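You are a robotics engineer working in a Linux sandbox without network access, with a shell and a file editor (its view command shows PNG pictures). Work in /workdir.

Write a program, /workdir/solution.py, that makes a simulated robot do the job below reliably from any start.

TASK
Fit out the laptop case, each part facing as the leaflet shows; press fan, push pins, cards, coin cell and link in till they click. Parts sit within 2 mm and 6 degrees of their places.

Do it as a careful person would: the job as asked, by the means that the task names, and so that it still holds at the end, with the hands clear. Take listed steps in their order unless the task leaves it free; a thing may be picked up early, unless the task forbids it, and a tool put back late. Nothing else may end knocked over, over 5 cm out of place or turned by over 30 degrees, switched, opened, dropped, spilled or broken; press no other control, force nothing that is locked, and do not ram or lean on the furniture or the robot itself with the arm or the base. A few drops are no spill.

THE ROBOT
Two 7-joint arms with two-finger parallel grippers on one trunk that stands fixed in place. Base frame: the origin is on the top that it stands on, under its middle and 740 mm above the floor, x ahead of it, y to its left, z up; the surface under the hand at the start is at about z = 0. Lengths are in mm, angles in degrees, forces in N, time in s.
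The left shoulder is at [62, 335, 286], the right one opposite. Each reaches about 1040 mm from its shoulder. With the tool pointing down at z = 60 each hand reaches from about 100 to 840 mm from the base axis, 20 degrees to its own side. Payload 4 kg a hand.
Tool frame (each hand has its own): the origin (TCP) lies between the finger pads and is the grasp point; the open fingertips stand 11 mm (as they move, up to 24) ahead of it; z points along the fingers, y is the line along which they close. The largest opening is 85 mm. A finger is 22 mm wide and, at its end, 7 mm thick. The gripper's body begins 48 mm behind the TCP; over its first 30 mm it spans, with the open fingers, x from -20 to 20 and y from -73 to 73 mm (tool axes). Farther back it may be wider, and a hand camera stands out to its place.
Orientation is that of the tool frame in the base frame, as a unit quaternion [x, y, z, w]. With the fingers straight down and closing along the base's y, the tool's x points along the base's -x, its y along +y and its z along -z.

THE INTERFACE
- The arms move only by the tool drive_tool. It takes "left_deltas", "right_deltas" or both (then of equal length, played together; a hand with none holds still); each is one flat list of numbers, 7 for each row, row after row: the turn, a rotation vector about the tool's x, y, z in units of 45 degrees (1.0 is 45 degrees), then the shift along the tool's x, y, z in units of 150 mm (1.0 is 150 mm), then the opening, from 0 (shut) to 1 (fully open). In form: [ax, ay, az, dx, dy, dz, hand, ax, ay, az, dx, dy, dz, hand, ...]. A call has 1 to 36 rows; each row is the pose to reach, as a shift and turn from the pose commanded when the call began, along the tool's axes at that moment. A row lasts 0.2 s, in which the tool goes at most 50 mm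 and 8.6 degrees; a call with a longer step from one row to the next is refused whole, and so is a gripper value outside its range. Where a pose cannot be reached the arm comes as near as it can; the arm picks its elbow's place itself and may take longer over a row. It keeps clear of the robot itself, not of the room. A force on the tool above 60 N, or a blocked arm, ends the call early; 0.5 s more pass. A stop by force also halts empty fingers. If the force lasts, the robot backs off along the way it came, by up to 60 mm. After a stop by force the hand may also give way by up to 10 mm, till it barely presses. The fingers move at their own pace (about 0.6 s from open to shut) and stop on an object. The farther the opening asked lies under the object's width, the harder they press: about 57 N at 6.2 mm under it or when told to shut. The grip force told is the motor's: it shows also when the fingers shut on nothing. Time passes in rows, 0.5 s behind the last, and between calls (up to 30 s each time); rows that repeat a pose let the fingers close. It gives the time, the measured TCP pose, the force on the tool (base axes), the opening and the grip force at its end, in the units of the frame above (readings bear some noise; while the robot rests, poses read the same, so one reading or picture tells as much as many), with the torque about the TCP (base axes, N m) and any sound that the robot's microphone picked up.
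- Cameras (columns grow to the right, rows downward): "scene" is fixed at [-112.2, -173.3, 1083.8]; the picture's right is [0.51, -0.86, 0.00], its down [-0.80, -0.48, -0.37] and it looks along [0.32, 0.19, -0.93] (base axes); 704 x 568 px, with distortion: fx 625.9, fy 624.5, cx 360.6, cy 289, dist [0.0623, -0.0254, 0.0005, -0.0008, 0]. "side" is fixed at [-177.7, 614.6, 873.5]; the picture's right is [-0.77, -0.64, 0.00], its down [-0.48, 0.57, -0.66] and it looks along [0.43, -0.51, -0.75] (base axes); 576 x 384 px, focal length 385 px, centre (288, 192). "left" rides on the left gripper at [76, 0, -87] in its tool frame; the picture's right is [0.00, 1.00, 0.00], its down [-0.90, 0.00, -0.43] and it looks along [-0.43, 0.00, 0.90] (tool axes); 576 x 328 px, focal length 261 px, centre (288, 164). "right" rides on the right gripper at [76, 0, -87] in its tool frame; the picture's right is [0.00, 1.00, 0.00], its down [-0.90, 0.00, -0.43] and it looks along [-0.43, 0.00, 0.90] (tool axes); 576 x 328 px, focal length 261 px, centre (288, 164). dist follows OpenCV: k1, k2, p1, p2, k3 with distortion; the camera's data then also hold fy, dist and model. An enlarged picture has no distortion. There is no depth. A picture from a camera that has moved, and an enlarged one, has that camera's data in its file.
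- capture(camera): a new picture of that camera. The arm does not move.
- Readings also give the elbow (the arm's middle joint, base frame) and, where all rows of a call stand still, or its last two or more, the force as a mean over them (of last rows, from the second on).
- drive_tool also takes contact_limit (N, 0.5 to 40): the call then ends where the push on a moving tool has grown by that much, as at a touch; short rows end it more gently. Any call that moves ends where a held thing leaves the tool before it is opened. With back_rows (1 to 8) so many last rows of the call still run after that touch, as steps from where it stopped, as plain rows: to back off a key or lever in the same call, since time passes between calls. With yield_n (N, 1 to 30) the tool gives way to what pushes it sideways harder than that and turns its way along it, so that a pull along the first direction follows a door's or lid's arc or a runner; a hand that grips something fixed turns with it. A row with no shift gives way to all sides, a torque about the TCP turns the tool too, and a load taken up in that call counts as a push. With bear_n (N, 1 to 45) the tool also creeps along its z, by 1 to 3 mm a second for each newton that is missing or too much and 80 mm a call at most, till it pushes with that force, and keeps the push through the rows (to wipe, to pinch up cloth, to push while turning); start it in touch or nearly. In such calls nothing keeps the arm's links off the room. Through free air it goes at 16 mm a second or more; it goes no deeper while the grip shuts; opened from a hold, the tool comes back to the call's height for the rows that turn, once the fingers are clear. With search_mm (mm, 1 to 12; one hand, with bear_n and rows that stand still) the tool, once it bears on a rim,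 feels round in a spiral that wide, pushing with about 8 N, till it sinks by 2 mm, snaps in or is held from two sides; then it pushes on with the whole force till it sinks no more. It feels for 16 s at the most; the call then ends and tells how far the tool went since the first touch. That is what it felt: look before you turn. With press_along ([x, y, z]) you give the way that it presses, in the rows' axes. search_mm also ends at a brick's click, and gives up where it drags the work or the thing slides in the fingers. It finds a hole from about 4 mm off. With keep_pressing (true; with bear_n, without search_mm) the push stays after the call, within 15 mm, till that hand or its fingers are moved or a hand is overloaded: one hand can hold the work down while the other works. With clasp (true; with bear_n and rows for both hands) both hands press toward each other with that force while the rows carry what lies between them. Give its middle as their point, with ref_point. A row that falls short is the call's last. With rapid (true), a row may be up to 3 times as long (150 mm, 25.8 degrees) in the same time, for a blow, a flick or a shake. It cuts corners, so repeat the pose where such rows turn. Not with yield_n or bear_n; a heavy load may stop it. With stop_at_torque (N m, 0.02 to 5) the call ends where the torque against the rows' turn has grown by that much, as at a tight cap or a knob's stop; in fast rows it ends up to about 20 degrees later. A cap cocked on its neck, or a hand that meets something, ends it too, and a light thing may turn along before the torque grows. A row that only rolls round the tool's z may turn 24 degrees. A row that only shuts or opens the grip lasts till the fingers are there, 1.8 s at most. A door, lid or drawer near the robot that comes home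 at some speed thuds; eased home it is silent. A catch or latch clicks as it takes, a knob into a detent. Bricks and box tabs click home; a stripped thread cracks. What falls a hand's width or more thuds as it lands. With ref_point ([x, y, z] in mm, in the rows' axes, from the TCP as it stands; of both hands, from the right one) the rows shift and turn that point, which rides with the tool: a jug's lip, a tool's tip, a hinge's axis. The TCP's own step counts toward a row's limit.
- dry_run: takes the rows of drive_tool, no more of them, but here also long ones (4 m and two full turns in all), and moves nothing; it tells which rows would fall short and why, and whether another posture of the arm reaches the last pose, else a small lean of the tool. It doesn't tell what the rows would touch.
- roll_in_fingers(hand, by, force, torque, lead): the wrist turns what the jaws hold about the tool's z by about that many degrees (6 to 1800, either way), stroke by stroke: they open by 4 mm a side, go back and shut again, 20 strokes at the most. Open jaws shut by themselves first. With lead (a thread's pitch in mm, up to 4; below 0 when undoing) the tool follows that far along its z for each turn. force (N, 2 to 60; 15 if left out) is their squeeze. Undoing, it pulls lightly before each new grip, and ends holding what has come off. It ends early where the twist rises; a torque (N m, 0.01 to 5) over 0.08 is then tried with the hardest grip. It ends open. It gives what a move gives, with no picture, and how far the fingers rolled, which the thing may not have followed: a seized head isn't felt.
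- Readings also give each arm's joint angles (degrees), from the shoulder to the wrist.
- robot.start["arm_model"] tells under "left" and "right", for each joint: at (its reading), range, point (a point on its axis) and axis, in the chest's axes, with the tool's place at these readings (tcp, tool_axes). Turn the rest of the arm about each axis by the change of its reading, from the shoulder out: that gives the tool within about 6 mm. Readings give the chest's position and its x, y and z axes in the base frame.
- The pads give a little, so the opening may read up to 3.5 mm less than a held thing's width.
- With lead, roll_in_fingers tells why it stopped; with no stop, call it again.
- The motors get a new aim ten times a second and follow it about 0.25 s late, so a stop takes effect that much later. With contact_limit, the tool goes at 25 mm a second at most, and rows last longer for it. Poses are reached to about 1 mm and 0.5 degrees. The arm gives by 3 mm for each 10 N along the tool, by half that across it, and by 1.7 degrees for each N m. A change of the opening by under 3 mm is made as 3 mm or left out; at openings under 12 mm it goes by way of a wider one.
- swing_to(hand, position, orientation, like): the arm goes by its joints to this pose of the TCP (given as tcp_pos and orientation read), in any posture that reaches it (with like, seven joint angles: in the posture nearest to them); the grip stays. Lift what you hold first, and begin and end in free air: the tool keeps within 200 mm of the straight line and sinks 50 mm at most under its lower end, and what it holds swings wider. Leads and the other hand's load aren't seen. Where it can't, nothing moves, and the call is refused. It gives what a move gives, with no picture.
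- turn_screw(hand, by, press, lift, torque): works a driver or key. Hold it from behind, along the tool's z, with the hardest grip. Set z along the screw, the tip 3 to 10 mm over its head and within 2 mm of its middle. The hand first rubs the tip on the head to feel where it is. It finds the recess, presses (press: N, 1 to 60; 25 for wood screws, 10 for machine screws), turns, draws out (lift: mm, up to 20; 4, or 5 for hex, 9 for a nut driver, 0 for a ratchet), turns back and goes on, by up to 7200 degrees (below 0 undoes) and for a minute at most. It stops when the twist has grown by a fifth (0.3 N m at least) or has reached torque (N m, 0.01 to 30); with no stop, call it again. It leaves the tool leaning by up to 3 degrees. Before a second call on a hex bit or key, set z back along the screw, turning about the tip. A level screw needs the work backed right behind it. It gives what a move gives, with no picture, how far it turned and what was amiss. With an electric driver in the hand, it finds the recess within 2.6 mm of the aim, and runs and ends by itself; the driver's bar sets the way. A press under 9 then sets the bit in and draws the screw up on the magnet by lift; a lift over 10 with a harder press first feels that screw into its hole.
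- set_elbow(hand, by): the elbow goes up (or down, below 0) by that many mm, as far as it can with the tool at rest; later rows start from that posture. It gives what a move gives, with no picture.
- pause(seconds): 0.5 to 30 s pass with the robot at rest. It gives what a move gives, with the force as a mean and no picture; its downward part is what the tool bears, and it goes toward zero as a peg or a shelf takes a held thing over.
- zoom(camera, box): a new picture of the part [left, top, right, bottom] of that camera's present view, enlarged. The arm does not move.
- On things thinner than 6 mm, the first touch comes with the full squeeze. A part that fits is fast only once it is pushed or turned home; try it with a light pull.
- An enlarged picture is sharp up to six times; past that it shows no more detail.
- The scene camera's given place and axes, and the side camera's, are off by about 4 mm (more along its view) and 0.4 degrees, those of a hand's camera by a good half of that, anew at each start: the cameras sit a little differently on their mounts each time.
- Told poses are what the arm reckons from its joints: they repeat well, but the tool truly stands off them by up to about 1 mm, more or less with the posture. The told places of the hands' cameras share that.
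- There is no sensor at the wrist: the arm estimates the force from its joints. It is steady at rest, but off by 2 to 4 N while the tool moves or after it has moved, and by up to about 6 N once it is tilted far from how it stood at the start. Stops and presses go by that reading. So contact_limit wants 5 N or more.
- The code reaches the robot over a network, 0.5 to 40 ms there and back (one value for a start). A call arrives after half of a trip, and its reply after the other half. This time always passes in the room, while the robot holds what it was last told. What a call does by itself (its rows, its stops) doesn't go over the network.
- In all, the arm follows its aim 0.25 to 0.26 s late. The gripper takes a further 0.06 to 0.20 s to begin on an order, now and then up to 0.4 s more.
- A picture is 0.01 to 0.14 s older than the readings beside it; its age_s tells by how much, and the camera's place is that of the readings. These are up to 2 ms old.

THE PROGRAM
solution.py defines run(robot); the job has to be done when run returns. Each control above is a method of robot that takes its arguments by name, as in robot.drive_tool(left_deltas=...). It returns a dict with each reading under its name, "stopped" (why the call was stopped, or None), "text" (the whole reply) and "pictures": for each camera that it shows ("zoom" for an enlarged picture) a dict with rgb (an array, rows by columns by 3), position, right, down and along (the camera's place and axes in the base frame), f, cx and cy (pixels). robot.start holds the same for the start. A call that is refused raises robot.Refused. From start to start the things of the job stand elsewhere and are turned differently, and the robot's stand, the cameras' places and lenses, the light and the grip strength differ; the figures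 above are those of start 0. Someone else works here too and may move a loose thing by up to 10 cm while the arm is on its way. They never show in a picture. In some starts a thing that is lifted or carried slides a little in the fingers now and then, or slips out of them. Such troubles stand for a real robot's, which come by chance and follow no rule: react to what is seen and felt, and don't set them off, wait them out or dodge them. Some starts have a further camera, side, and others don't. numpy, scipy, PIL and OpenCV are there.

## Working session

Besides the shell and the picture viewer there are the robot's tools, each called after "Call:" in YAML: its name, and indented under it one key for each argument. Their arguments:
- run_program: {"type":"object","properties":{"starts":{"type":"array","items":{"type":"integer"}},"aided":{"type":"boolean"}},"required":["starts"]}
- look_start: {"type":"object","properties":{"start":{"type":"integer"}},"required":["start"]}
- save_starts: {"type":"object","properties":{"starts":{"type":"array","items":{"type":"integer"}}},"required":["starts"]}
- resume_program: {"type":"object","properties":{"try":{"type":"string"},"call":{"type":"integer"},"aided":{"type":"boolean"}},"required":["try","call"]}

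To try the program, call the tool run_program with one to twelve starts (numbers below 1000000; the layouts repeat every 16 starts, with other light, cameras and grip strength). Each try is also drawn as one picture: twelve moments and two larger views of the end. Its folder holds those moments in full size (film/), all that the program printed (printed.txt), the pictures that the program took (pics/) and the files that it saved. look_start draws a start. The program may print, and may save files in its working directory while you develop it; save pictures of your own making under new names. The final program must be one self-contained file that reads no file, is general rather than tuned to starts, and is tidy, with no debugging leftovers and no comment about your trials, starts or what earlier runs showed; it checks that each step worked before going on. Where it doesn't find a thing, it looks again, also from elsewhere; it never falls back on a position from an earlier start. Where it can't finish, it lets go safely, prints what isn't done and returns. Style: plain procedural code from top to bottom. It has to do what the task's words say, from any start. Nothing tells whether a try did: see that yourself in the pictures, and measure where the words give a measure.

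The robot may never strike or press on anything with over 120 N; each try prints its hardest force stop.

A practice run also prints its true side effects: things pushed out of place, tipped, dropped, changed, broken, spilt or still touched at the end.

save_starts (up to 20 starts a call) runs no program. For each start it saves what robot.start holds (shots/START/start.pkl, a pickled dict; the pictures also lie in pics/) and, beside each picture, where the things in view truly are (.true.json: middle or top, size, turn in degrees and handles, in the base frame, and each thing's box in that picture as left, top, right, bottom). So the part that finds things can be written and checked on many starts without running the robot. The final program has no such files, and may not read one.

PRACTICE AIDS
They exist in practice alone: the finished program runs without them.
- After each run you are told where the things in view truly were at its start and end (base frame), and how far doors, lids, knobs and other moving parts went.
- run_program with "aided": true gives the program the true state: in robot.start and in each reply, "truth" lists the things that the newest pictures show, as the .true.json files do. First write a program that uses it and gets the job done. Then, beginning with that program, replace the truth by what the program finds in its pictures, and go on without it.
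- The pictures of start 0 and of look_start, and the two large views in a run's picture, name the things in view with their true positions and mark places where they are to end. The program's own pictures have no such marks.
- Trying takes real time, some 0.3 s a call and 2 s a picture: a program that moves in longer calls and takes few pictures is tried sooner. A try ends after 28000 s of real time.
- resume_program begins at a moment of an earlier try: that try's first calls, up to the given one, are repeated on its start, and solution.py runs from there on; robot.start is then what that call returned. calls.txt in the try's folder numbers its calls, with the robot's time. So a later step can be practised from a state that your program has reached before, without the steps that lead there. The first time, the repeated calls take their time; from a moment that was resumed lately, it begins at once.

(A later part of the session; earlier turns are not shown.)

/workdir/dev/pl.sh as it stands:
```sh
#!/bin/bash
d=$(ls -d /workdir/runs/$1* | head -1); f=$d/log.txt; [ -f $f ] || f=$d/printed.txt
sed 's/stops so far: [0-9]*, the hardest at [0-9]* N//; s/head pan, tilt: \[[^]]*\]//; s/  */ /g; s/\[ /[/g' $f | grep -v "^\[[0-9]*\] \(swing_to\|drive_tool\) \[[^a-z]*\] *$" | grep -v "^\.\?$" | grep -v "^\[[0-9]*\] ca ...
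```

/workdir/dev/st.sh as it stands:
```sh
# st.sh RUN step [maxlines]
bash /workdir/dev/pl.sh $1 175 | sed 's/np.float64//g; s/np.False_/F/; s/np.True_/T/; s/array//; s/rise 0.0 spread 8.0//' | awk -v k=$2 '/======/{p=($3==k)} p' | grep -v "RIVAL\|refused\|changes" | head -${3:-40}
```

```bash
cd /workdir && f() { bash dev/st.sh $1 $2 $3 | grep -v "pick failed\|inhand" | cut -c1-135; echo; }; f 043_start219 2 40;  f 043_start219 5 34
```

```text
[361] ====== 2 hinge
[377] locate 24 hinge 0.84 [235.9 357.3 14.7] yaw -81 lean 2.3 moved 1 TRUE(240,358,18 yaw -81 tilt 0 z[13, 22])
[377] PLAN left tilt 15 cost 14.95 (0, 0)  ('stage', ([58., 144.]), 0)
[383] lower short 0.13 lat [-0.01 0.17] F [0.6, -1.0, 0.1] False
[386] picked 40.1 16.8
[396] lower short 0.09 lat [-0.35 0.17] F [1.8, -2.9, 0.1] False
[420] locate 26 hinge 0.84 [58.5 144.4 2.2] yaw -134 lean 0.2 moved 1 TRUE(61,141,5 yaw -134 tilt 0 z[0, 9])
[420] PLAN right tilt 8 cost 1.4 (0, 0) rise 0.05 spread 8.0 
[424] lower short 0.03 lat [0.05 0.43] F [0.7, -1.0, 0.1] False
[427] picked 40.1 16.9
[435] DROP at [-106. -49. 39.]
[435] failed: practice drop
[455] seek hinge 0.76(182,348,13) 0.83(216,157,13) 0.68(226,129,5) 0.46(197,158,19)
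[487] locate 29 hinge 0.78 [216.1 156.2 21.9] yaw -101 lean 177.5 moved 1 TRUE(213,156,16 yaw -100 tilt 179 z[11, 20])
[512] locate 32 hinge 0.58 [216.4 156.4 21.2] yaw -101 lean 175.7 moved 0 TRUE(213,156,16 yaw -100 tilt 179 z[11, 20])
[512] failed impossible
[563] seek hinge 0.76(182,348,13) 0.68(226,129,5) 0.61(216,155,22) 0.51(230,155,5) 0.43(334,-23,13)
[586] locate 36 hinge 0.84 [216.7 155.7 25.2] yaw -101 lean 171.9 moved 28 TRUE(213,156,16 yaw -100 tilt 179 z[11, 20])
[622] locate 39 hinge 0.65 [235. 152.7 15.3] yaw 79 lean 10.8 moved 19 TRUE(213,156,16 yaw -100 tilt 179 z[11, 20])
[661] locate 42 hinge 0.84 [215.6 156.5 21.9] yaw -100 lean 179.1 moved 20 TRUE(213,156,16 yaw -100 tilt 179 z[11, 20])
[702] locate 45 hinge 0.68 [193.3 156.8 22.1] yaw 79 lean 5.9 moved 22 TRUE(213,156,16 yaw -100 tilt 179 z[11, 20])
[718] locate 48 hinge 0.58 [169.2 181.2 18.7] yaw 1 lean 4.8 moved 34 TRUE(213,156,16 yaw -100 tilt 179 z[11, 20])
[718] failed impossible
[765] seek hinge 0.76(182,348,13) 0.62(216,155,22) 0.74(215,129,5) 0.54(230,155,5)
[787] locate 52 hinge 0.81 [216.6 155.9 22.2] yaw -100 lean 176.9 moved 27 TRUE(213,156,16 yaw -100 tilt 179 z[11, 20])
[823] locate 55 hinge 0.8 [200.3 156.9 13.8] yaw 79 lean 37.9 moved 16 TRUE(213,156,16 yaw -100 tilt 179 z[11, 20])
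[837] locate 58 hinge 0.78 [216.8 156.1 22.4] yaw -101 lean 179.0 moved 17 TRUE(213,156,16 yaw -100 tilt 179 z[11, 20])
[874] locate 61 hinge 0.6 [193.9 160.2 17.6] yaw -100 lean 25.9 moved 23 TRUE(213,156,16 yaw -100 tilt 179 z[11, 20])
[915] locate 64 hinge 0.77 [215.8 156.3 21.7] yaw -100 lean 179.4 moved 22 TRUE(213,156,16 yaw -100 tilt 179 z[11, 20])
[915] failed: no hinge was found within reach
[955] locate 67 hinge 0.66 [192.2 155.5 22.7] yaw 79 lean 5.9 moved 24 TRUE(213,156,16 yaw -100 tilt 179 z[11, 20])
[996] locate 70 hinge 0.78 [215.9 156.1 20.1] yaw -100 lean 177.3 moved 24 TRUE(213,156,16 yaw -100 tilt 179 z[11, 20])
[1036] locate 73 hinge 0.67 [193.6 160.8 18.2] yaw -103 lean 38.5 moved 23 TRUE(213,156,16 yaw -100 tilt 179 z[11, 20])
[1074] locate 76 hinge 0.73 [216.8 156. 22.5] yaw -100 lean 179.8 moved 24 TRUE(213,156,16 yaw -100 tilt 179 z[11, 20])
[1111] locate 79 hinge 0.57 [216.5 156.3 21. ] yaw -101 lean 175.9 moved 0 TRUE(213,156,16 yaw -100 tilt 179 z[11, 20])
[1111] failed impossible
[1162] seek hinge 0.76(182,348,13) 0.91(317,-104,5) 0.44(216,157,13) 0.48(283,200,13) 0.47(318,198,20)
[1188] locate 83 hinge 0.59 [335.7 -89.9 37.3] yaw -90 lean 134.3 moved 23 TRUE(213,156,16 yaw -100 tilt 179 z[11, 20])
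[1188] PLAN right tilt 15 cost 20.77 (13, 0, F)  ('stage', ([58., 144.]), 53)
[1221] lower short -0.0 lat [0.12 0.5 ] F [1.2, -0.2, 0.5] False

[2153] ====== 5 touchpad
[2170] locate 165 touchpad 0.91 [464.2 -241. 13.9] yaw -90 lean 0.3 moved 1 TRUE(464,-242,15 yaw -90 tilt 0 z[13, 16])
[2170] PLAN right tilt 0 cost 0.92 (0, 0)  
[2174] lower short -0.42 lat [-0.26 -0.24] F [0.0, -1.0, 0.3] False
[2176] picked 40.1 16.5
[2184] DROP at [181. 119. 46.]
[2184] failed: practice drop
[2188] seek touchpad
[2207] seek touchpad 0.89(353,-127,10)
[2232] locate 169 touchpad 0.69 [354.5 -125.6 12.4] yaw -103 lean 31.5 moved 2 TRUE(355,-127,12 yaw -102 tilt 32 z[0, 24])
[2232] PLAN right tilt 0 cost 28.71 (8, -2, F)  ('stage', ([298., -504.]), 31)
[2239] lower short -0.72 lat [0.06 -0.11] F [1.1, -0.5, 1.7] False
[2244] failed: the grip did not take
[2254] locate 171 touchpad 0.67 [354. -123.9 11.8] yaw -105 lean 32.0 moved 1 TRUE(355,-125,12 yaw -104 tilt 32 z[0, 24])
[2254] PLAN right tilt 15 cost 29.68 (8, -1, F) rise 0.3 spread 8.0 ('stage', ([298., -504.]), 32)
[2283] lower short -0.51 lat [-0.05 0.1 ] F [1.3, -0.9, 1.4] False
[2285] drive_tool [346.09 -140.04 39.99] [-1.1, -2.7, 16.3] stopped in row 4 (right hand): the held thing left the tool; the commanded 
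[2286] drive_tool [345.09 -139.14 38.69] [-0.8, -1.3, 4.4] stopped in row 2 (right hand): the held thing left the tool; the commanded p
[2288] failed: the grip did not take
[2300] locate 173 touchpad 0.7 [355.2 -123.2 11.8] yaw -104 lean 30.6 moved 1 TRUE(356,-124,12 yaw -104 tilt 31 z[0, 23])
[2300] PLAN right tilt 0 cost 32.77 (8, -2, F)  ('stage', ([298., -504.]), 30)
[2307] lower short -0.16 lat [0.41 -0.31] F [0.6, -1.3, 1.1] False
[2311] drive_tool [343.85 -147.06 46.28] [1.5, -0.1, -1.3] stopped in row 4 (right hand): the held thing left the tool; the commanded p
[2311] failed: the part was not lifted
[2312] two_views FAILED there is no second view
[2312] failed: there is no second view
[2343] locate 175 touchpad 0.69 [354.8 -123.7 10.9] yaw 76 lean 31.7 moved 1 TRUE(356,-124,12 yaw -104 tilt 31 z[0, 23])
[2343] PLAN left tilt 28 cost 35.28 (8, -1, F)  ('stage', ([298., -504.]), 32)
[2363] lower short -0.3 lat [0.13 0.05] F [0.4, -0.7, 0.3] False
[2366] failed: the grip did not take
```

```bash
cd /workdir; ls; wc -l src/*.py; ls runs 2>/dev/null | tail -5; ls -d */ ; cat dev/mk.sh
```

```text
dev
pics
runs
shots
solution.py
src
start0
   101 src/a_head.py
   208 src/b_shapes.py
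   344 src/c_arm.py
   146 src/d_see.py
   278 src/e_find.py
   337 src/f_plan.py
   331 src/g_look.py
   317 src/h_job.py
    76 src/i_run.py
  2138 total
043_start212
043_start213
043_start218
043_start219
043_start222
dev/
pics/
runs/
shots/
src/
start0/
# usage: mk.sh "python settings" [extra]
cd /workdir; (cat src/*.py dev/tail.py dev/r1.py ${2:+dev/$2.py}; echo "ONLY=range(17); TRIES=6; DROPS=[]; SEED=0; RESUME=None; BUDGET=2200"; echo "$1") > solution.py; python3 -c "import solution"
```

```bash
cd /workdir; cat src/a_head.py src/b_shapes.py src/c_arm.py
```

```text
"""Fits out the laptop case in the leaflet's order, guided by the hand cameras.

Every thing is a small model of convex bodies. Models are found in overview pictures, fitted to the edges
of close pictures, and then picked, set on their seats, pressed and checked one after the other.
Lengths are in mm and angles in degrees; poses are 4 x 4 matrices in the base frame.
"""
from itertools import islice, product

import cv2
import numpy as np
from numpy.linalg import inv, norm
from scipy.sparse.csgraph import dijkstra
from scipy.spatial import ConvexHull
from scipy.spatial.transform import Rotation

S = {}
SIDE = {'left': 1, 'right': -1}
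OTHER = {'left': 'right', 'right': 'left'}


class Failed(Exception):
    """A step did not work; the caller looks again and tries anew."""


class Refusal(Failed):
    """The robot would not take an order."""


# ---------------------------------------------------------------- poses

def turn(axis, degrees=1.0):
    return cv2.Rodrigues(np.asarray(axis, float) * np.radians(degrees))[0]


def rotvec(R):
    return Rotation.from_matrix(R).as_rotvec(degrees=True)


def frame(R=np.eye(3), p=(0, 0, 0)):
    T = np.eye(4)
    T[:3, :3], T[:3, 3] = R, p
    return T


def shift(x, y, z):
    return frame(p=(x, y, z))


def rx(a):
    return frame(turn((1, 0, 0), a))


def ry(a):
    return frame(turn((0, 1, 0), a))


def rz(a):
    return frame(turn((0, 0, 1), a))


def apply(T, P):
    return np.asarray(P, float) @ T[:3, :3].T + T[:3, 3]


def gap(A, B):
    """The shift and the turn that lead from pose A to pose B, in A's axes."""
    D = inv(A) @ B
    return np.r_[D[:3, 3], rotvec(D[:3, :3])]


def nudge(d):
    return frame(turn(d[3:]), d[:3])


def unit(v):
    return v / (norm(v, axis=-1, keepdims=True) + 1e-9)


def heading(v):
    return np.degrees(np.arctan2(v[1], v[0]))


def climb(z):
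    """How steeply a unit vector with this z rises."""
    return np.degrees(np.arcsin(np.clip(z, -1, 1)))


def lean(T):
    """How far a pose's z is from upright."""
    return 90 - climb(T[2, 2])


def raised(T, by):
    return shift(0, 0, by) @ T


def pointing(yaw, tilt=0.0):
    """A tool that points down with its camera toward yaw; a tilt above 0 swings the fingers toward the camera."""
    return rz(yaw) @ ry(-tilt) @ rx(180)


# ---------------------------------------------------------------- models

def solid(points, colour, crisp=True):
    """A convex body with its planes and edges. Only a crisp body shows edges inside its outline."""
    points = np.asarray(points, float)
    hull = ConvexHull(points)
    planes, face = np.unique(hull.equations.round(4) + 0.0, axis=0, return_inverse=True)
    edges = []
    for i, (corners, neighbours) in enumerate(zip(hull.simplices, hull.neighbors)):
        for k, j in enumerate(neighbours):
            if i < j and face[i] != face[j]:
                one, other = planes[face[i], :3], planes[face[j], :3]
                edges.append([*points[np.delete(corners, k)].ravel(), *one, *other, crisp and one @ other < 0.75])
    return dict(points=points, planes=planes, edges=np.array(edges), colour=colour)


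def oblong(x, y, w, d):
    return np.array([(-w, -d), (w, -d), (w, d), (-w, d)]) / 2 + (x, y)


def circle(x, y, r, n=24):
    a = np.arange(n) * 2 * np.pi / n
    return np.c_[np.cos(a), np.sin(a)] * r * (1 + 3.3 / n ** 2) + (x, y)


def rounded(w, d, radii):
    """An oblong with its corners rounded, counterclockwise from the upper right one."""
    corners = []
    for k, (corner, r) in enumerate(zip(((1, 1), (-1, 1), (-1, -1), (1, -1)), radii)):
        a = np.radians(90 * k + np.linspace(0, 90, 5))
        corners.append(np.multiply(corner, (w / 2 - r, d / 2 - r)) + r * np.c_[np.cos(a), np.sin(a)])
    return np.vstack(corners)


def level(outline, z):
    return np.c_[outline, np.full(len(outline), z)]


def prism(outline, z0, z1, colour):
    return solid(np.r_[level(outline, z0), level(outline, z1)], colour)


def level_rings(rings, n):
    return np.vstack([level(circle(0, 0, r, n), z) for r, z in rings])


def lathed(x, y, rings, colour, n=24):
    return solid(level_rings(rings, n) + (x, y, 0), colour, False)


def box(x, y, w, d, z0, z1, colour, bevel=0.0):
    if not bevel:
        return prism(oblong(x, y, w, d), z0, z1, colour)
    b = 2 * bevel
    rings = [(w - b, d - b, z) for z in (z0, z1)]
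    rings += [(w - u, d - v, z) for u, v in ((0, b), (b, 0)) for z in (z0 + bevel, z1 - bevel)]
    return solid(np.vstack([level(oblong(x, y, u, v), z) for u, v, z in rings]), colour, False)


def mark(outline, z, colour, up=1):
    """A print on a level face that looks up (1) or down (-1)."""
    points, normals = level(outline, z), np.tile((0, 0, up, 0, 0, up, 1), (len(outline), 1))
    return dict(prism(outline, z - 0.2 * up, z + 0.01 * up, colour), edges=np.c_[points, np.roll(points, 1, 0), normals])


def holes(places, r, thickness):
    """The rims of holes through a plate that lies on the level 0."""
    return [mark(circle(x, y, r), z, 'hole', up) for x, y in places for z, up in ((thickness, 1), (0, -1))]


def lug(x, y, facing, length, z0, z1, colour):
    """A chamfered guide whose inner face is at (x, y) and looks along the given angle."""
    side = [(0, z0), (-2, z0), (-2, z1), (-1.2, z1), (0, z1 - 1.6)]
    points = [(u, v, z) for u, z in side for v in (-length / 2, length / 2)]
    return solid(apply(shift(x, y, 0) @ rz(facing), points), colour)


def corner_lugs(x, y, w, d, play, inset, length, z0, z1, colour):
    lugs = []
    for u in (-1, 1):
        for v in (-1, 1):
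            lugs.append(lug(x + u * (w / 2 + play), y + v * (d / 2 - inset), 90 + 90 * u, length, z0, z1, colour))
            lugs.append(lug(x + u * (w / 2 - inset), y + v * (d / 2 + play), -90 * v, length, z0, z1, colour))
    return lugs


def peg(x, y, top):
    return lathed(x, y, ((1.6, FLOOR), (1.6, top - 2), (0.6, top)), 'dark', 12)


def model(solids):
    joined = {key: np.vstack([s[key] for s in solids]) for key in ('points', 'planes', 'edges')}
    return dict(joined, solids=solids, first=np.cumsum([0] + [len(s['planes']) for s in solids[:-1]]))


FLOOR, BOARD = 11.0, 13.5


def case_solids():
    """The case in its jig: x to the right and y upward as in the leaflet, z from the bench."""
    s = [box(0, 0.7, 347, 238.6, 0, 8, 'orange'), box(0, 1, 316, 210, 8, FLOOR, 'grey'), box(0, 36, 176, 126, FLOOR, BOARD, 'dark')]
    for y in (75, 29):
        s += [mark(oblong(18, y, 65.8, 27.8), 15.3, 'dark'), box(18, y + 17.25, 55.7, 3.5, BOARD, 15.8, 'white')]
        s += corner_lugs(18, y, 68, 30, 0.25, 3, 5.1, BOARD, 18.1, 'white')
    s += [mark(oblong(8, -11, 77.8, 19.8), 15.3, 'dark'), box(50.45, -11, 4, 10, BOARD, 15.8, 'white')]
    s += corner_lugs(8, -11, 80, 22, 0.25, 3, 5.1, BOARD, 18.1, 'white')
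    s += [prism(circle(-62, -5, 9.5), BOARD, 15.5, 'white')]
    s += [box(-58, 61, 23.9, 23.9, BOARD, 16.85, 'green'), mark(oblong(-58, 61, 12.1, 10.1), 16.95, 'metal')]
    s += [box(81.5, 9, 12, 12, 14.7, 16.5, 'white'), lug(73.7, 9, 0, 8.1, 14.7, 19.3, 'white')]
    s += [box(125, y, 39.7, d, FLOOR, 12.7, 'grey') for y, d in ((65, 7.7), (25, 19.6), (-7, 7.7))]
    s += [peg(110, y, 19.1) for y in (65, -7)]
    s += corner_lugs(-124.05, 19, 52, 52, 0.4, 4.5, 8, FLOOR, 16, 'grey')
    s += corner_lugs(0, -65, 84, 40, 0.35, 3.5, 6, FLOOR, 13.45, 'grey')
    for u in (-1, 1):
        s += [prism(circle(-58, 61 + 23 * u, 5.05), BOARD, 17, 'yellow'), mark(circle(-58, 61 + 23 * u, 2.3), 17, 'dark')]
        s += [lug(-58, 61 + 30.35 * u, -90 * u, 10.1, BOARD, 20.05, 'white')]
        s += [lug(79.5, 9 + 7.3 * u, -90 * u, 6.1, 14.7, 19.3, 'white'), lug(-140.05, 61 + 8.5 * u, -90 * u, 8, FLOOR, 16, 'grey')]
        s += [peg(u * x, y, 18.7) for x, y in ((135, 88.5), (109, 88.5), (134, -37), (134, -93))]
        s += [box(72 * u, -65, 11.7, 39.7, FLOOR, 14.3, 'grey'), lug(98.5 * u, -81, 90 + 90 * u, 14, FLOOR, 19, 'grey')]
        s += [box(158 * u, 1, 4, 208, 8, 20, 'dark', 0.6), box(0, 0.85 + 105.35 * u, 320.2, 4, 8, 20, 'dark', 0.6)]
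        for v in (-1, 1):
            s += [lug(-62 + 7.25 * u, -5 + 7.25 * v, heading((-u, -v)), 5, BOARD, 17.8, 'white')]
            s += [lug(-58 + 16.35 * u, 61 + 25 * v, 90 + 90 * u, 6.1, BOARD, 20.05, 'white')]
            s += [lug(84 * u, -65 + 27.5 * v, -90 * v, 14, FLOOR, 19, 'grey')]
            s += [box(165 * u, 0.8 + 94.2 * v, 6.55, 26.1, 8, 15.05, 'white'), box(146.5 * u, 0.8 + 113.2 * v, 26.1, 6.55, 8, 15.05, 'white')]
    return s


def port_solids():
    s = [box(0, 0, 44, 84, 0, 1.6, 'green'), box(-7, 11.2, 19.9, 27.9, 1.6, 3.7, 'dark'), box(-7, 28.5, 10, 3.5, 1.6, 4.1, 'white')]
    s += corner_lugs(-7, 11.2, 22, 30, 0.3, 3, 5.1, 1.6, 6.55, 'white')
    s += [box(-14.5, -20, 12, 12, 1.6, 3.8, 'white'), lug(-6.7, -20, 180, 8.1, 1.6, 6.6, 'white')]
    s += [lug(-12.5, -20 + 7.3 * v, -90 * v, 6.1, 1.6, 6.6, 'white') for v in (-1, 1)]
    s += [box(16.2, y, 11.9, 13.8, 1.6, 7.4, 'metal') for y in (-26.4, 0, 26.4)]
    return s + holes([(-15, -36), (-15, 36)], 2.05, 1.6)


SHAPES = {name: model(solids) for name, solids in dict(
    case=case_solids(),
    port=port_solids(),
    leaflet=[solid(apply(rx(59.3), box(0, 149, 424, 298, -2, 0, 'white')['points']), 'white', False)],
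    stand=[lathed(0, 0, ((44, 0), (44, 70)), 'dark', 12), box(-25, 0, 190, 54, 70, 95, 'dark')]
    + [lathed(55, y, ((44, 0), (44, 280)), 'white', 12) for y in (-330, 330)],
    speaker=[box(0, 0, 21.9, 44, 0, 8.9, 'black', 1.2), mark(oblong(0, 0, 14.1, 28.1), 9.1, 'metal'),
             mark(oblong(0, 0, 8, 20), 9.12, 'black')]
    + [prism(circle(0, y, 6.2), 0, 4, 'blue') for y in (-28, 28)] + holes([(0, -28), (0, 28)], 2, 4),
    hinge=[box(0, 2.45, 39.6, 15.7, 0, 2, 'metal', 0.3), box(0, 1.2, 13.9, 13.1, 2, 8.6, 'metal'),
           solid([(x, y, z) for x in (-19.9, 19.9) for y, z in circle(9.85, 5, 3.5)], 'dark')]
    + holes([(-13, 0), (13, 0)], 2.35, 2),
    touchpad=[box(0, 0, 84, 40, 0, 1.6, 'blue'), box(0, 0, 6, 24, 1.6, 3.4, 'white')]
    + [box(x, 0, 14.1, 14.1, 1.6, 2.9, 'dark') for x in (-18, 18)],
    fan=[prism(rounded(52, 52, (1, 1, 5, 5)), 0, 8.8, 'black'), mark(oblong(0, 23.45, 50, 5), 9, 'yellow'),
         mark(circle(0, -2.05, 7.85), 9.1, 'metal')],
    sink=[box(0, 0, 31.6, 59.8, 0, 2, 'metal', 0.3), mark(oblong(0, 0, 26.1, 26.1), 2.1, 'orange'),
          box(-40.1, 0, 104.1, 10, 2.4, 5.7, 'orange', 0.8), box(-66, 0, 51.7, 15.8, -5.9, 2.4, 'orange')]
    + holes([(0, -23), (0, 23)], 2.8, 2),
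    pin=[solid(apply(ry(90), level_rings(((5.5, 0), (5.5, 7.2), (4.7, 8)), 24)), 'metal'),
         solid(apply(ry(90), level_rings(((2, 0), (2, -4.2), (1, -5.6)), 16)), 'metal', False)],
    memory=[box(0, 0, 68, 30, 0, 1.6, 'green'), mark(oblong(-0.2, 13.35, 65.3, 3.2), 1.6, 'yellow')]
    + [box(x, -1.95, 12, 16, 1.6, 4.1, 'dark') for x in (-24, -8, 8, 24)],
    coin=[lathed(0, 0, ((9.6, 0), (9.9, 0.3), (9.9, 2.9), (9.6, 3.2)), 'metal', 32),
          mark(oblong(0, 0, 8, 1.7), 3.2, 'dark'), mark(oblong(0, 0, 1.7, 8), 3.2, 'dark')],
    storage=[box(0, 0, 80.1, 22, 0, 1.6, 'red'), mark(oblong(38.2, 0.2, 3.5, 19.2), 1.6, 'yellow'),
             box(20, 0, 14, 14, 1.6, 3.9, 'dark'), box(-13.55, 0, 38.1, 15.1, 1.6, 4.1, 'white'),
             mark(oblong(0, 0, 80.1, 22), 0, 'crimson', -1)],
    link=[box(0, 0, 44, 13.9, 0, 3.3, 'orange')] + [box(x, 0, 12, 11.9, 3.3, 5.6, 'black') for x in (-14.5, 14.5)],
    radio=[box(0, 0, 22.1, 30, 0, 1.6, 'blue'), mark(oblong(-0.2, 13.35, 19.3, 3.2), 1.6, 'yellow'),
           box(0, -2.85, 19, 21, 1.6, 4.1, 'metal')],
    battery=[box(0, 0, 195.9, 53.6, 0, 6, 'black', 0.6), box(107, 17.4, 5.6, 9.7, 1.4, 5, 'white'),
             mark(oblong(64.1, 18.4, 60, 15.9), 6.3, 'black')]
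    + [mark(oblong(x, -7.3, 87.6, 38.4), 6, 'metal') for x in (-51.05, 51.05)]).items()}


def tip_z(width):
    """How far the fingertips stand ahead of the TCP at this opening."""
    return np.sqrt(57.49 ** 2 - (width / 2 - 5.7) ** 2) - 33.0


def finger_solids(width):
    """In the tool's frame: the two layers of each finger's pad, and last the two links that carry them."""
    outline = rounded(22, 37.5, (6, 6, 0.5, 0.5)) + (0, tip_z(width) - 18.75)
    layers = [(s * (width / 2 + a), s * (width / 2 + b)) for a, b in ((0, 1.55), (1.55, 6.6)) for s in (-1, 1)]
    pads = [solid([(x, y, z) for x, z in outline for y in ys], 'dark') for ys in layers]
    return pads + [box(0, s * (width / 2 + 15), 30, 34, -70, tip_z(width) - 33, 'dark') for s in (-1, 1)]


def crossings(shape, points, eye):
    """For each point and each body: where the line from the point (0) to the eye (1) enters and leaves it."""
    planes = shape['planes'].astype(np.float32)
    at_point = np.float32(points) @ planes[:, :3].T + planes[:, 3] + 0.06
    slope = np.float32(eye - points) @ planes[:, :3].T
    t = -at_point / np.where(np.abs(slope) < 1e-6, 1e-6, slope)
    enter = np.maximum.reduceat(np.where(slope < -1e-6, t, 0), shape['first'], axis=1).clip(0)
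    leave = np.minimum.reduceat(np.where(slope < -1e-6, 1, t), shape['first'], axis=1)
    return enter, leave


def hidden(shape, T, points, eye):
    enter, leave = crossings(shape, apply(inv(T), points), apply(inv(T), eye))
    return (enter < leave).any(1)


def distances(shape, T, points):
    """How far each point is from a shape at the least; below 0 inside it."""
    beyond = apply(inv(T), points) @ shape['planes'][:, :3].T + shape['planes'][:, 3]
    return np.maximum.reduceat(beyond, shape['first'], axis=1).min(1)


# ---------------------------------------------------------------- the arms

CAMERA = frame(np.array([[0, -0.9029, -0.4299], [1, 0, 0], [0, -0.4299, 0.9029]]), (76.0, 0.0, -87.0))
HAND_BALLS = np.array([(0, -50, -58, 24), (0, 0, -62, 22), (0, 50, -58, 24), (0, -25, -100, 34), (0, 25, -100, 34), (-20, 0, -110, 35),
                       (0, 0, -130, 42), (0, 0, -180, 46), (84, 0, -98, 34), (58, -25, -168, 30), (58, 25, -168, 30)], float)
STAND_BALLS = np.array([(0, 0, 10, 52), (0, 0, 50, 45), (45, 0, 85, 36), (0, 0, 90, 38), (-50, 0, 85, 40), (-95, 0, 85, 40)]
                       + [(-0.28 * z + 22, 0, z, 30) for z in range(130, 900, 45)]
                       + [(55, y, z, 58) for y in (-330, 330) for z in range(10, 320, 50)], float)
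CLUTTER = 31.0
NOTHING = np.zeros((0, 3))


def act(name, **arguments):
    try:
        S['now'] = {**S['now'], **getattr(S['robot'], name)(**arguments)}
    except S['robot'].Refused as refusal:
        raise Refusal(f'{name} was refused: {refusal}')
    S['clicked'] |= any(line.startswith('heard') and ('snap' in line or 'click' in line) for line in S['now']['text'].split('\n'))
    return S['now']


def tool(hand):
    """The tool's pose, brought in line with the place that the hand's camera told last."""
    return frame(Rotation.from_quat(S['now'][hand + '_orientation']).as_matrix(), S['now'][hand + '_tcp_pos'] + S['bias'][hand])


def force(hand):
    return np.array(S['now'][hand + '_contact_force'], float)


def joints(hand):
    return np.array(S['now'][hand + '_joint angles'], float)


def opening(hand):
    return S['now'][hand + '_opening']


def shoulder(hand):
    return np.array([60.0, 330.0 * SIDE[hand], 286.0])


def forward(hand, q):
    """The tool's pose, and each joint's place and axis, at these joint angles."""
    arm = S['arm'][hand]
    R, p, points, axes = np.eye(3), S['chest'], [], []
    for at, point, axis, angle in zip(arm['at'], arm['point'], arm['axis'], q):
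        points.append(R @ point + p)
        axes.append(R @ axis)
        R = R @ turn(axis, angle - at)
        p = points[-1] - R @ point
    return frame(R @ arm['tool_axes'].T, R @ arm['tcp'] + p), np.array(points), np.array(axes)


def posture(hand, T):
    """Joint angles for a pose with the elbow up, or None where it is out of reach or near a joint's end."""
    wrist = apply(T, (0, 0, -310)) - shoulder(hand)
    if not 248 < norm(wrist) < 715:
        return None
    bend = np.degrees(np.arccos((norm(wrist) ** 2 - 421 ** 2 - 314 ** 2) / (2 * 421 * 314)))
    rise = 90 - climb(unit(wrist)[2]) - climb(314 * np.sin(np.radians(bend)) / norm(wrist))
    q = np.array([-SIDE[hand] * heading(wrist), rise, 0, bend, 0, 0, 0])
    at, _, axes = forward(hand, q)
    basis = np.c_[np.cross(axes[5], axes[4]), axes[5], axes[4]]
    q[4:] = Rotation.from_matrix(basis.T @ T[:3, :3] @ at[:3, :3].T @ basis).as_euler('ZYZ', degrees=True)
    if abs(q[4]) > 90:
        q[4:] = q[4] + 180, -q[5], q[6] + 180
    for _ in range(8):
        at, points, axes = forward(hand, q)
        miss = np.r_[(T[:3, 3] - at[:3, 3]) / 300, cv2.Rodrigues(T[:3, :3] @ at[:3, :3].T)[0].ravel()]
        if np.abs(miss).max() < 5e-3:
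            q, limits = (q + 180) % 360 - 180, S['arm'][hand]['range']
            return q if min((q - limits[:, 0]).min(), (limits[:, 1] - q).min()) > 1.5 and abs(q[6]) < 168 else None
        J = np.c_[np.cross(axes, at[:3, 3] - points) / 300, axes].T * (1, 1, 0.1, 1, 1, 1, 1)
        q = q + np.degrees(J.T @ np.linalg.solve(J @ J.T + 1e-3 * np.eye(6), miss)) * (1, 1, 0.1, 1, 1, 1, 1)
    return None


def hand_balls(T, width=30.0, load=NOTHING):
    """Balls (x, y, z, radius) that hold the hand's body, then the fingers, then the corners of what they hold."""
    fingers = [(x, y * (width / 2 + 3), z, 5) for x in (-7, 7) for y in (-1, 1) for z in (tip_z(width) - 5, -10)]
    local = np.r_[HAND_BALLS, fingers, level(load, 0)]
    return np.c_[apply(T, local[:, :3]), local[:, 3]]


def arm_balls(hand, q, width=30.0, load=NOTHING):
    """Balls that hold the arm from above the shoulder, and then those of the hand."""
    T, points, _ = forward(hand, q)
    links = np.r_[np.linspace(points[1], points[3], 7)[4:], np.linspace(points[3], points[5], 6)[1:],
                  np.linspace(points[5], points[6], 4)[1:3]]
    return np.r_[level(links, 50), hand_balls(T, width, load)]


def bottom(balls):
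    return (balls[:, 2] - balls[:, 3]).min()


def room_for(hand, balls):
    """The least room between these balls and the walls, the leaflet, the robot's stand and the parked arm."""
    P, r = balls[:, :3], balls[:, 3]
    other_base = [(55, -330 * SIDE[hand], z, 70 + 20 * (z > 200)) for z in range(10, 320, 50)]
    fixed = np.r_[STAND_BALLS + (0, 0, 0, 6), other_base, S['parked'][OTHER[hand]] + (0, 0, 0, 25)]
    room = [(norm(P[:, None] - fixed[:, :3], axis=2) - fixed[:, 3]).min(1),
            S['bench'][1, 0] - P[:, 0], P[:, 1] - S['bench'][0, 1] + 30, S['bench'][1, 1] + 30 - P[:, 1]]
    if S['leaflet'] is not None:
        x, y, z = apply(inv(S['leaflet']), P).T
        room.append(np.max([np.abs(x) - 212, -y, 0.51 * z - 0.86 * y, z - 258], axis=0) - 4)
    return (np.min(room, axis=0) - r).min()


def reachable(hand, poses, width=30.0, load=NOTHING, room=0.0):
    """Whether the arm has room at all these poses and takes them in one and the same way."""
    postures = []
    for T in poses:
        q = posture(hand, T)
        if q is None or any(hand == other and norm(gap(T, U)[:3]) < 70 and norm(gap(T, U)[3:]) < 35 for other, U in S['barred']):
            return False
        balls = arm_balls(hand, q, width, load)
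        if room_for(hand, balls) < room or bottom(balls[:len(balls) - len(load) - 8]) < 14:
            return False
        postures.append(q)
    return np.ptp(postures, axis=0).max() < 75


def drive(hand, poses, grip=None, **options):
    """Plays poses as rows of one call; grip is the opening to ask for, in mm. Tells why it was stopped, if it was."""
    S['grip'][hand] = S['grip'][hand] if grip is None else float(np.clip(grip / 85, 0, 1))
    steps = [gap(aim(hand), pose).round(4) for pose in poses]
    rows = [float(v) for d in steps for v in (*(d[3:] / 45), *(d[:3] / 150), S['grip'][hand])]
    act('drive_tool', **{hand + '_deltas': rows}, **options)
    note_aim(hand, poses[-1])
    return S['now']['stopped']


def aim(hand):
    """The pose that the hand was last told to take; rows count from it."""
    return shift(*S['bias'][hand]) @ S['aim'][hand]


def note_aim(hand, T):
    given_up = S['now']['stopped'] or 'now the measured' in S['now']['text']
    S['aim'][hand] = shift(*-S['bias'][hand]) @ (tool(hand) if given_up else T)


def trim_aim(hand):
    """A hand in free air stands near its aim, so the reading corrects what the aim is thought to be."""
    d = gap(aim(hand), tool(hand))
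    S['aim'][hand] = S['aim'][hand] @ nudge(d * (1 if norm(d[:3]) > 1.2 else 0.4))


def move(hand, T, grip=None, step=30.0, **options):
    """Goes straight to a pose."""
    A = aim(hand)
    d = gap(A, T)
    n = int(np.clip(max(norm(d[:3]) / step, norm(d[3:]) / 6) + 1, 1, 35))
    return drive(hand, [A @ nudge(d * min(k / n, 1)) for k in range(1, n + 2)], grip, **options)


def set_fingers(hand, width):
    """Opens or shuts the fingers; a stop by force halts them, so they are then told once more."""
    if drive(hand, [aim(hand)] * 4, width):
        drive(hand, [aim(hand)] * 4, width)


def holding(hand):
    return S['now'][hand + '_gripper_force'] > 4 and opening(hand) > 3


def sweep(one, other):
    """The largest turn of a joint between two postures; the last joint counts less."""
    return (np.abs(other - one) * (1, 1, 1, 1, 1, 1, 0.4)).max(-1)


def swing(hand, T, q):
    """Goes by the joints, in stretches short enough to be taken as they are."""
    stretches = np.linspace(joints(hand), q, int(sweep(joints(hand), q) / 50) + 2)
    for before, like in zip(stretches, stretches[1:]):
        if sweep(joints(hand), before) > 8:
            raise Refusal('the arm took another posture')
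        pose = T if sweep(like, q) < 0.01 else forward(hand, like)[0]
        act('swing_to', hand=hand, position=(pose[:3, 3] - S['bias'][hand]).tolist(), like=like.tolist(),
            orientation=Rotation.from_matrix(pose[:3, :3]).as_quat().tolist())
        note_aim(hand, pose)
        if S['now']['stopped']:
            raise Failed('stopped on the way')


def glide(hand, q):
    """Follows the way of a swing row by row, for where the robot finds no way of its own. Tells whether the arm kept up."""
    poses = [forward(hand, like)[0] for like in np.linspace(joints(hand), q, int(sweep(joints(hand), q)) + 2)[1:]]
    for k in range(0, len(poses), 24):
        rows = poses[k:k + 24]
        if drive(hand, rows):
            raise Failed('stopped on the way')
        if norm(gap(tool(hand), rows[-1])) > 8:
            return False
    return True


def lifted(hand, T, load):
    """A pose raised until the hand and its load pass over all that lies on the bench."""
    return raised(T, max(CLUTTER + 4 - bottom(hand_balls(T, opening(hand), load)), 0))


def folded(hand, angle):
    """A pose high above the arm's base, from which the arm can turn any way."""
    return shift(*shoulder(hand)) @ rz(angle) @ shift(190, 0, 170) @ pointing(0)


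def stations(hand, end, load):
    """Poses through which a way to a pose may lead: at places between, turned in ways between, low and high."""
    start, middle = tool(hand), shoulder(hand) * (1, 1, 0)
    A, B = start[:3, 3], end[:3, 3]
    turns = [forward(hand, q)[0] for q in np.linspace(joints(hand), posture(hand, end), 4)]
    turns += [pointing(heading(T[:, 1]) + 90) for T in (start, end)]
    places = [*np.linspace(A, B, 4), middle + (230, -130 * SIDE[hand], 0), middle + (200, -270 * SIDE[hand], 0)]
    places += [middle + 250 * unit((P - middle) * (1, 1, 0)) for P in (A, B)]
    drawn_in = [folded(hand, heading(P - middle)) for P in (A, B)] + [raised(T, up) for T in (start, end) for up in (45, 150)]
    return drawn_in + [raised(lifted(hand, frame(T[:3, :3], place * (1, 1, 0)), load), up)
                       for T, place, up in product(turns, places, (0, 15, 90, 260))]


def toll(hand, one, other, load, pinched=0.0):
    """What a swing costs: its time, and more where there is little room or a load is carried high.
    pinched is the lack of room that is put up with, since the arm has it already."""
    postures = np.linspace(one, other, int(sweep(one, other) / 3) + 3)[1:]
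    room, highs = 25, []
    for q in np.r_[postures[len(postures) // 2:], postures[:len(postures) // 2]]:
        balls = arm_balls(hand, q, opening(hand), load)
        room = min(room, room_for(hand, balls))
        if room < -pinched or bottom(balls) < CLUTTER:
            return np.inf
        highs.append(bottom(balls[-len(load):]) - CLUTTER if len(load) else 0)
    return (1.5 + sweep(one, other) / 25) * (1 + np.mean(highs) / 20) + (25 - room) / 5


def route(hand, end, load, refused):
    """A cheap clear way to a pose as a list of (pose, joint angles), or None.
    Swings are tried only as they come up; the longer that takes, the more the tried ones are preferred."""
    stops = [(None, joints(hand)), (end, posture(hand, end))]
    if stops[1][1] is None:
        return None
    if not refused and toll(hand, stops[0][1], stops[1][1], load) < 4.5 + sweep(stops[0][1], stops[1][1]) / 20:
        return stops[1:]
    for T in stations(hand, end, load):
        q = posture(hand, T)
        if q is not None and min(sweep(q, other) for _, other in stops) > 1.5 and toll(hand, q, q, load) < np.inf:
            stops.append((T, q))
    Q = np.array([q for _, q in stops])
    high = np.array([bottom(arm_balls(hand, q, 30, load)[-len(load):]) - CLUTTER if len(load) else 0 for q in Q]).clip(0)
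    costs = (1.5 + sweep(Q[:, None], Q) / 25) * (1 + (high[:, None] + high) / 40)
    for one, other in refused:
        costs[np.ix_(sweep(Q, one) < 12, sweep(Q, other) < 12)] = np.inf
    known = np.zeros(costs.shape, bool)
    pinched = max(1 - room_for(hand, arm_balls(hand, Q[0], opening(hand), load)), 0)
    while known.sum() < 2500:
        doubt = np.where(known, 1, 1 + (known.sum() / 500) ** 2)
        before, way = dijkstra(costs * doubt, indices=0, return_predecessors=True)[1], [1]
        while way[0] > 0:
            way.insert(0, before[way[0]])
        if way[0] < 0:
            return None
        if known[way[:-1], way[1:]].all():
            return [stops[k] for k in way[1:]]
        for i, j in zip(way, way[1:]):
            if not known[i, j]:
                costs[i, j], known[i, j] = toll(hand, Q[i], Q[j], load, pinched * (i == 0)), True
    return None


def cross(hand, end, load):
    """Takes the arm over the bench to a pose. Tells whether there was a way."""
    refused = []
    while len(refused) < 4:
        way = route(hand, end, load, refused)
        if way is None:
            break
        try:
            for pose, q in way:
                swing(hand, pose, q)
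                if sweep(joints(hand), q) > 8 and pose is not way[-1][0]:
                    raise Refusal('the arm took another posture')
            return True
        except Refusal:
            refused.append((joints(hand), q))
    way = route(hand, end, load, []) if refused else None
    return way is not None and all(glide(hand, q) for _, q in way)


def travel(hand, T, load=NOTHING):
    """Goes to a pose: up, across and down, with the other arm parked. A pose that it cannot come to is barred."""
    if not S['idle'][OTHER[hand]]:
        park(OTHER[hand])
    S['idle'][hand] = False
    start = lifted(hand, aim(hand), load)
    if start[2, 3] > aim(hand)[2, 3] + 1 and move(hand, start, step=12):
        raise Failed('stopped on the way up')
    there = cross(hand, lifted(hand, T, load), load)
    if there and norm(gap(aim(hand), T)) > 1 and move(hand, T, step=12):
        raise Failed('stopped on the way down')
    if not there or norm(gap(tool(hand), T)) > 6:
        S['barred'].append((hand, T))
        raise Failed('there is no clear way')


def parking(hand):
    """The folded pose that is turned as far outward as the walls allow."""
    for angle in (90, 70, 50, 30, 10, -10):
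        T = folded(hand, SIDE[hand] * angle)
        P = arm_balls(hand, posture(hand, T))
        if (SIDE[hand] * (P[:, 1] - S['bench'][int(hand == 'left'), 1]) + P[:, 3]).max() < 0:
            break
    return T


def park(hand):
    other, S['idle'][OTHER[hand]] = S['idle'][OTHER[hand]], True
    try:
        travel(hand, parking(hand))
    finally:
        S['idle'][OTHER[hand]] = other
    S['idle'][hand] = True


def set_bench(corners):
    """Notes the bench's least and greatest x and y, and where the arms then park."""
    S['bench'] = np.array(corners, float)
    S['parked'] = {hand: arm_balls(hand, posture(hand, parking(hand))) for hand in SIDE}
    S['idle'] = {hand: norm(gap(tool(hand), parking(hand))) < 10 for hand in SIDE}


def wake(robot):
    arms = {hand: {key: np.array(value, float) for key, value in robot.start['arm_model'][hand].items()} for hand in SIDE}
    for arm in arms.values():
        arm['axis'] = unit(arm['axis'])
    S.clear()
    S.update(robot=robot, now=robot.start, arm=arms, chest=np.array(robot.start['chest position'], float), leaflet=None,
             case=None, grip=dict.fromkeys(SIDE, 1.0), fix=dict.fromkeys(SIDE, np.eye(4)), bias=dict.fromkeys(SIDE, np.zeros(3)),
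             white={}, views=[], things=[], doubted=[], barred=[], missed=[], placed={}, load=None, clicked=False,
             latched=set(), random=np.random.default_rng(0))
    S['aim'] = {hand: tool(hand) for hand in SIDE}
    set_bench([(-100, -430), (650, 430)])
```

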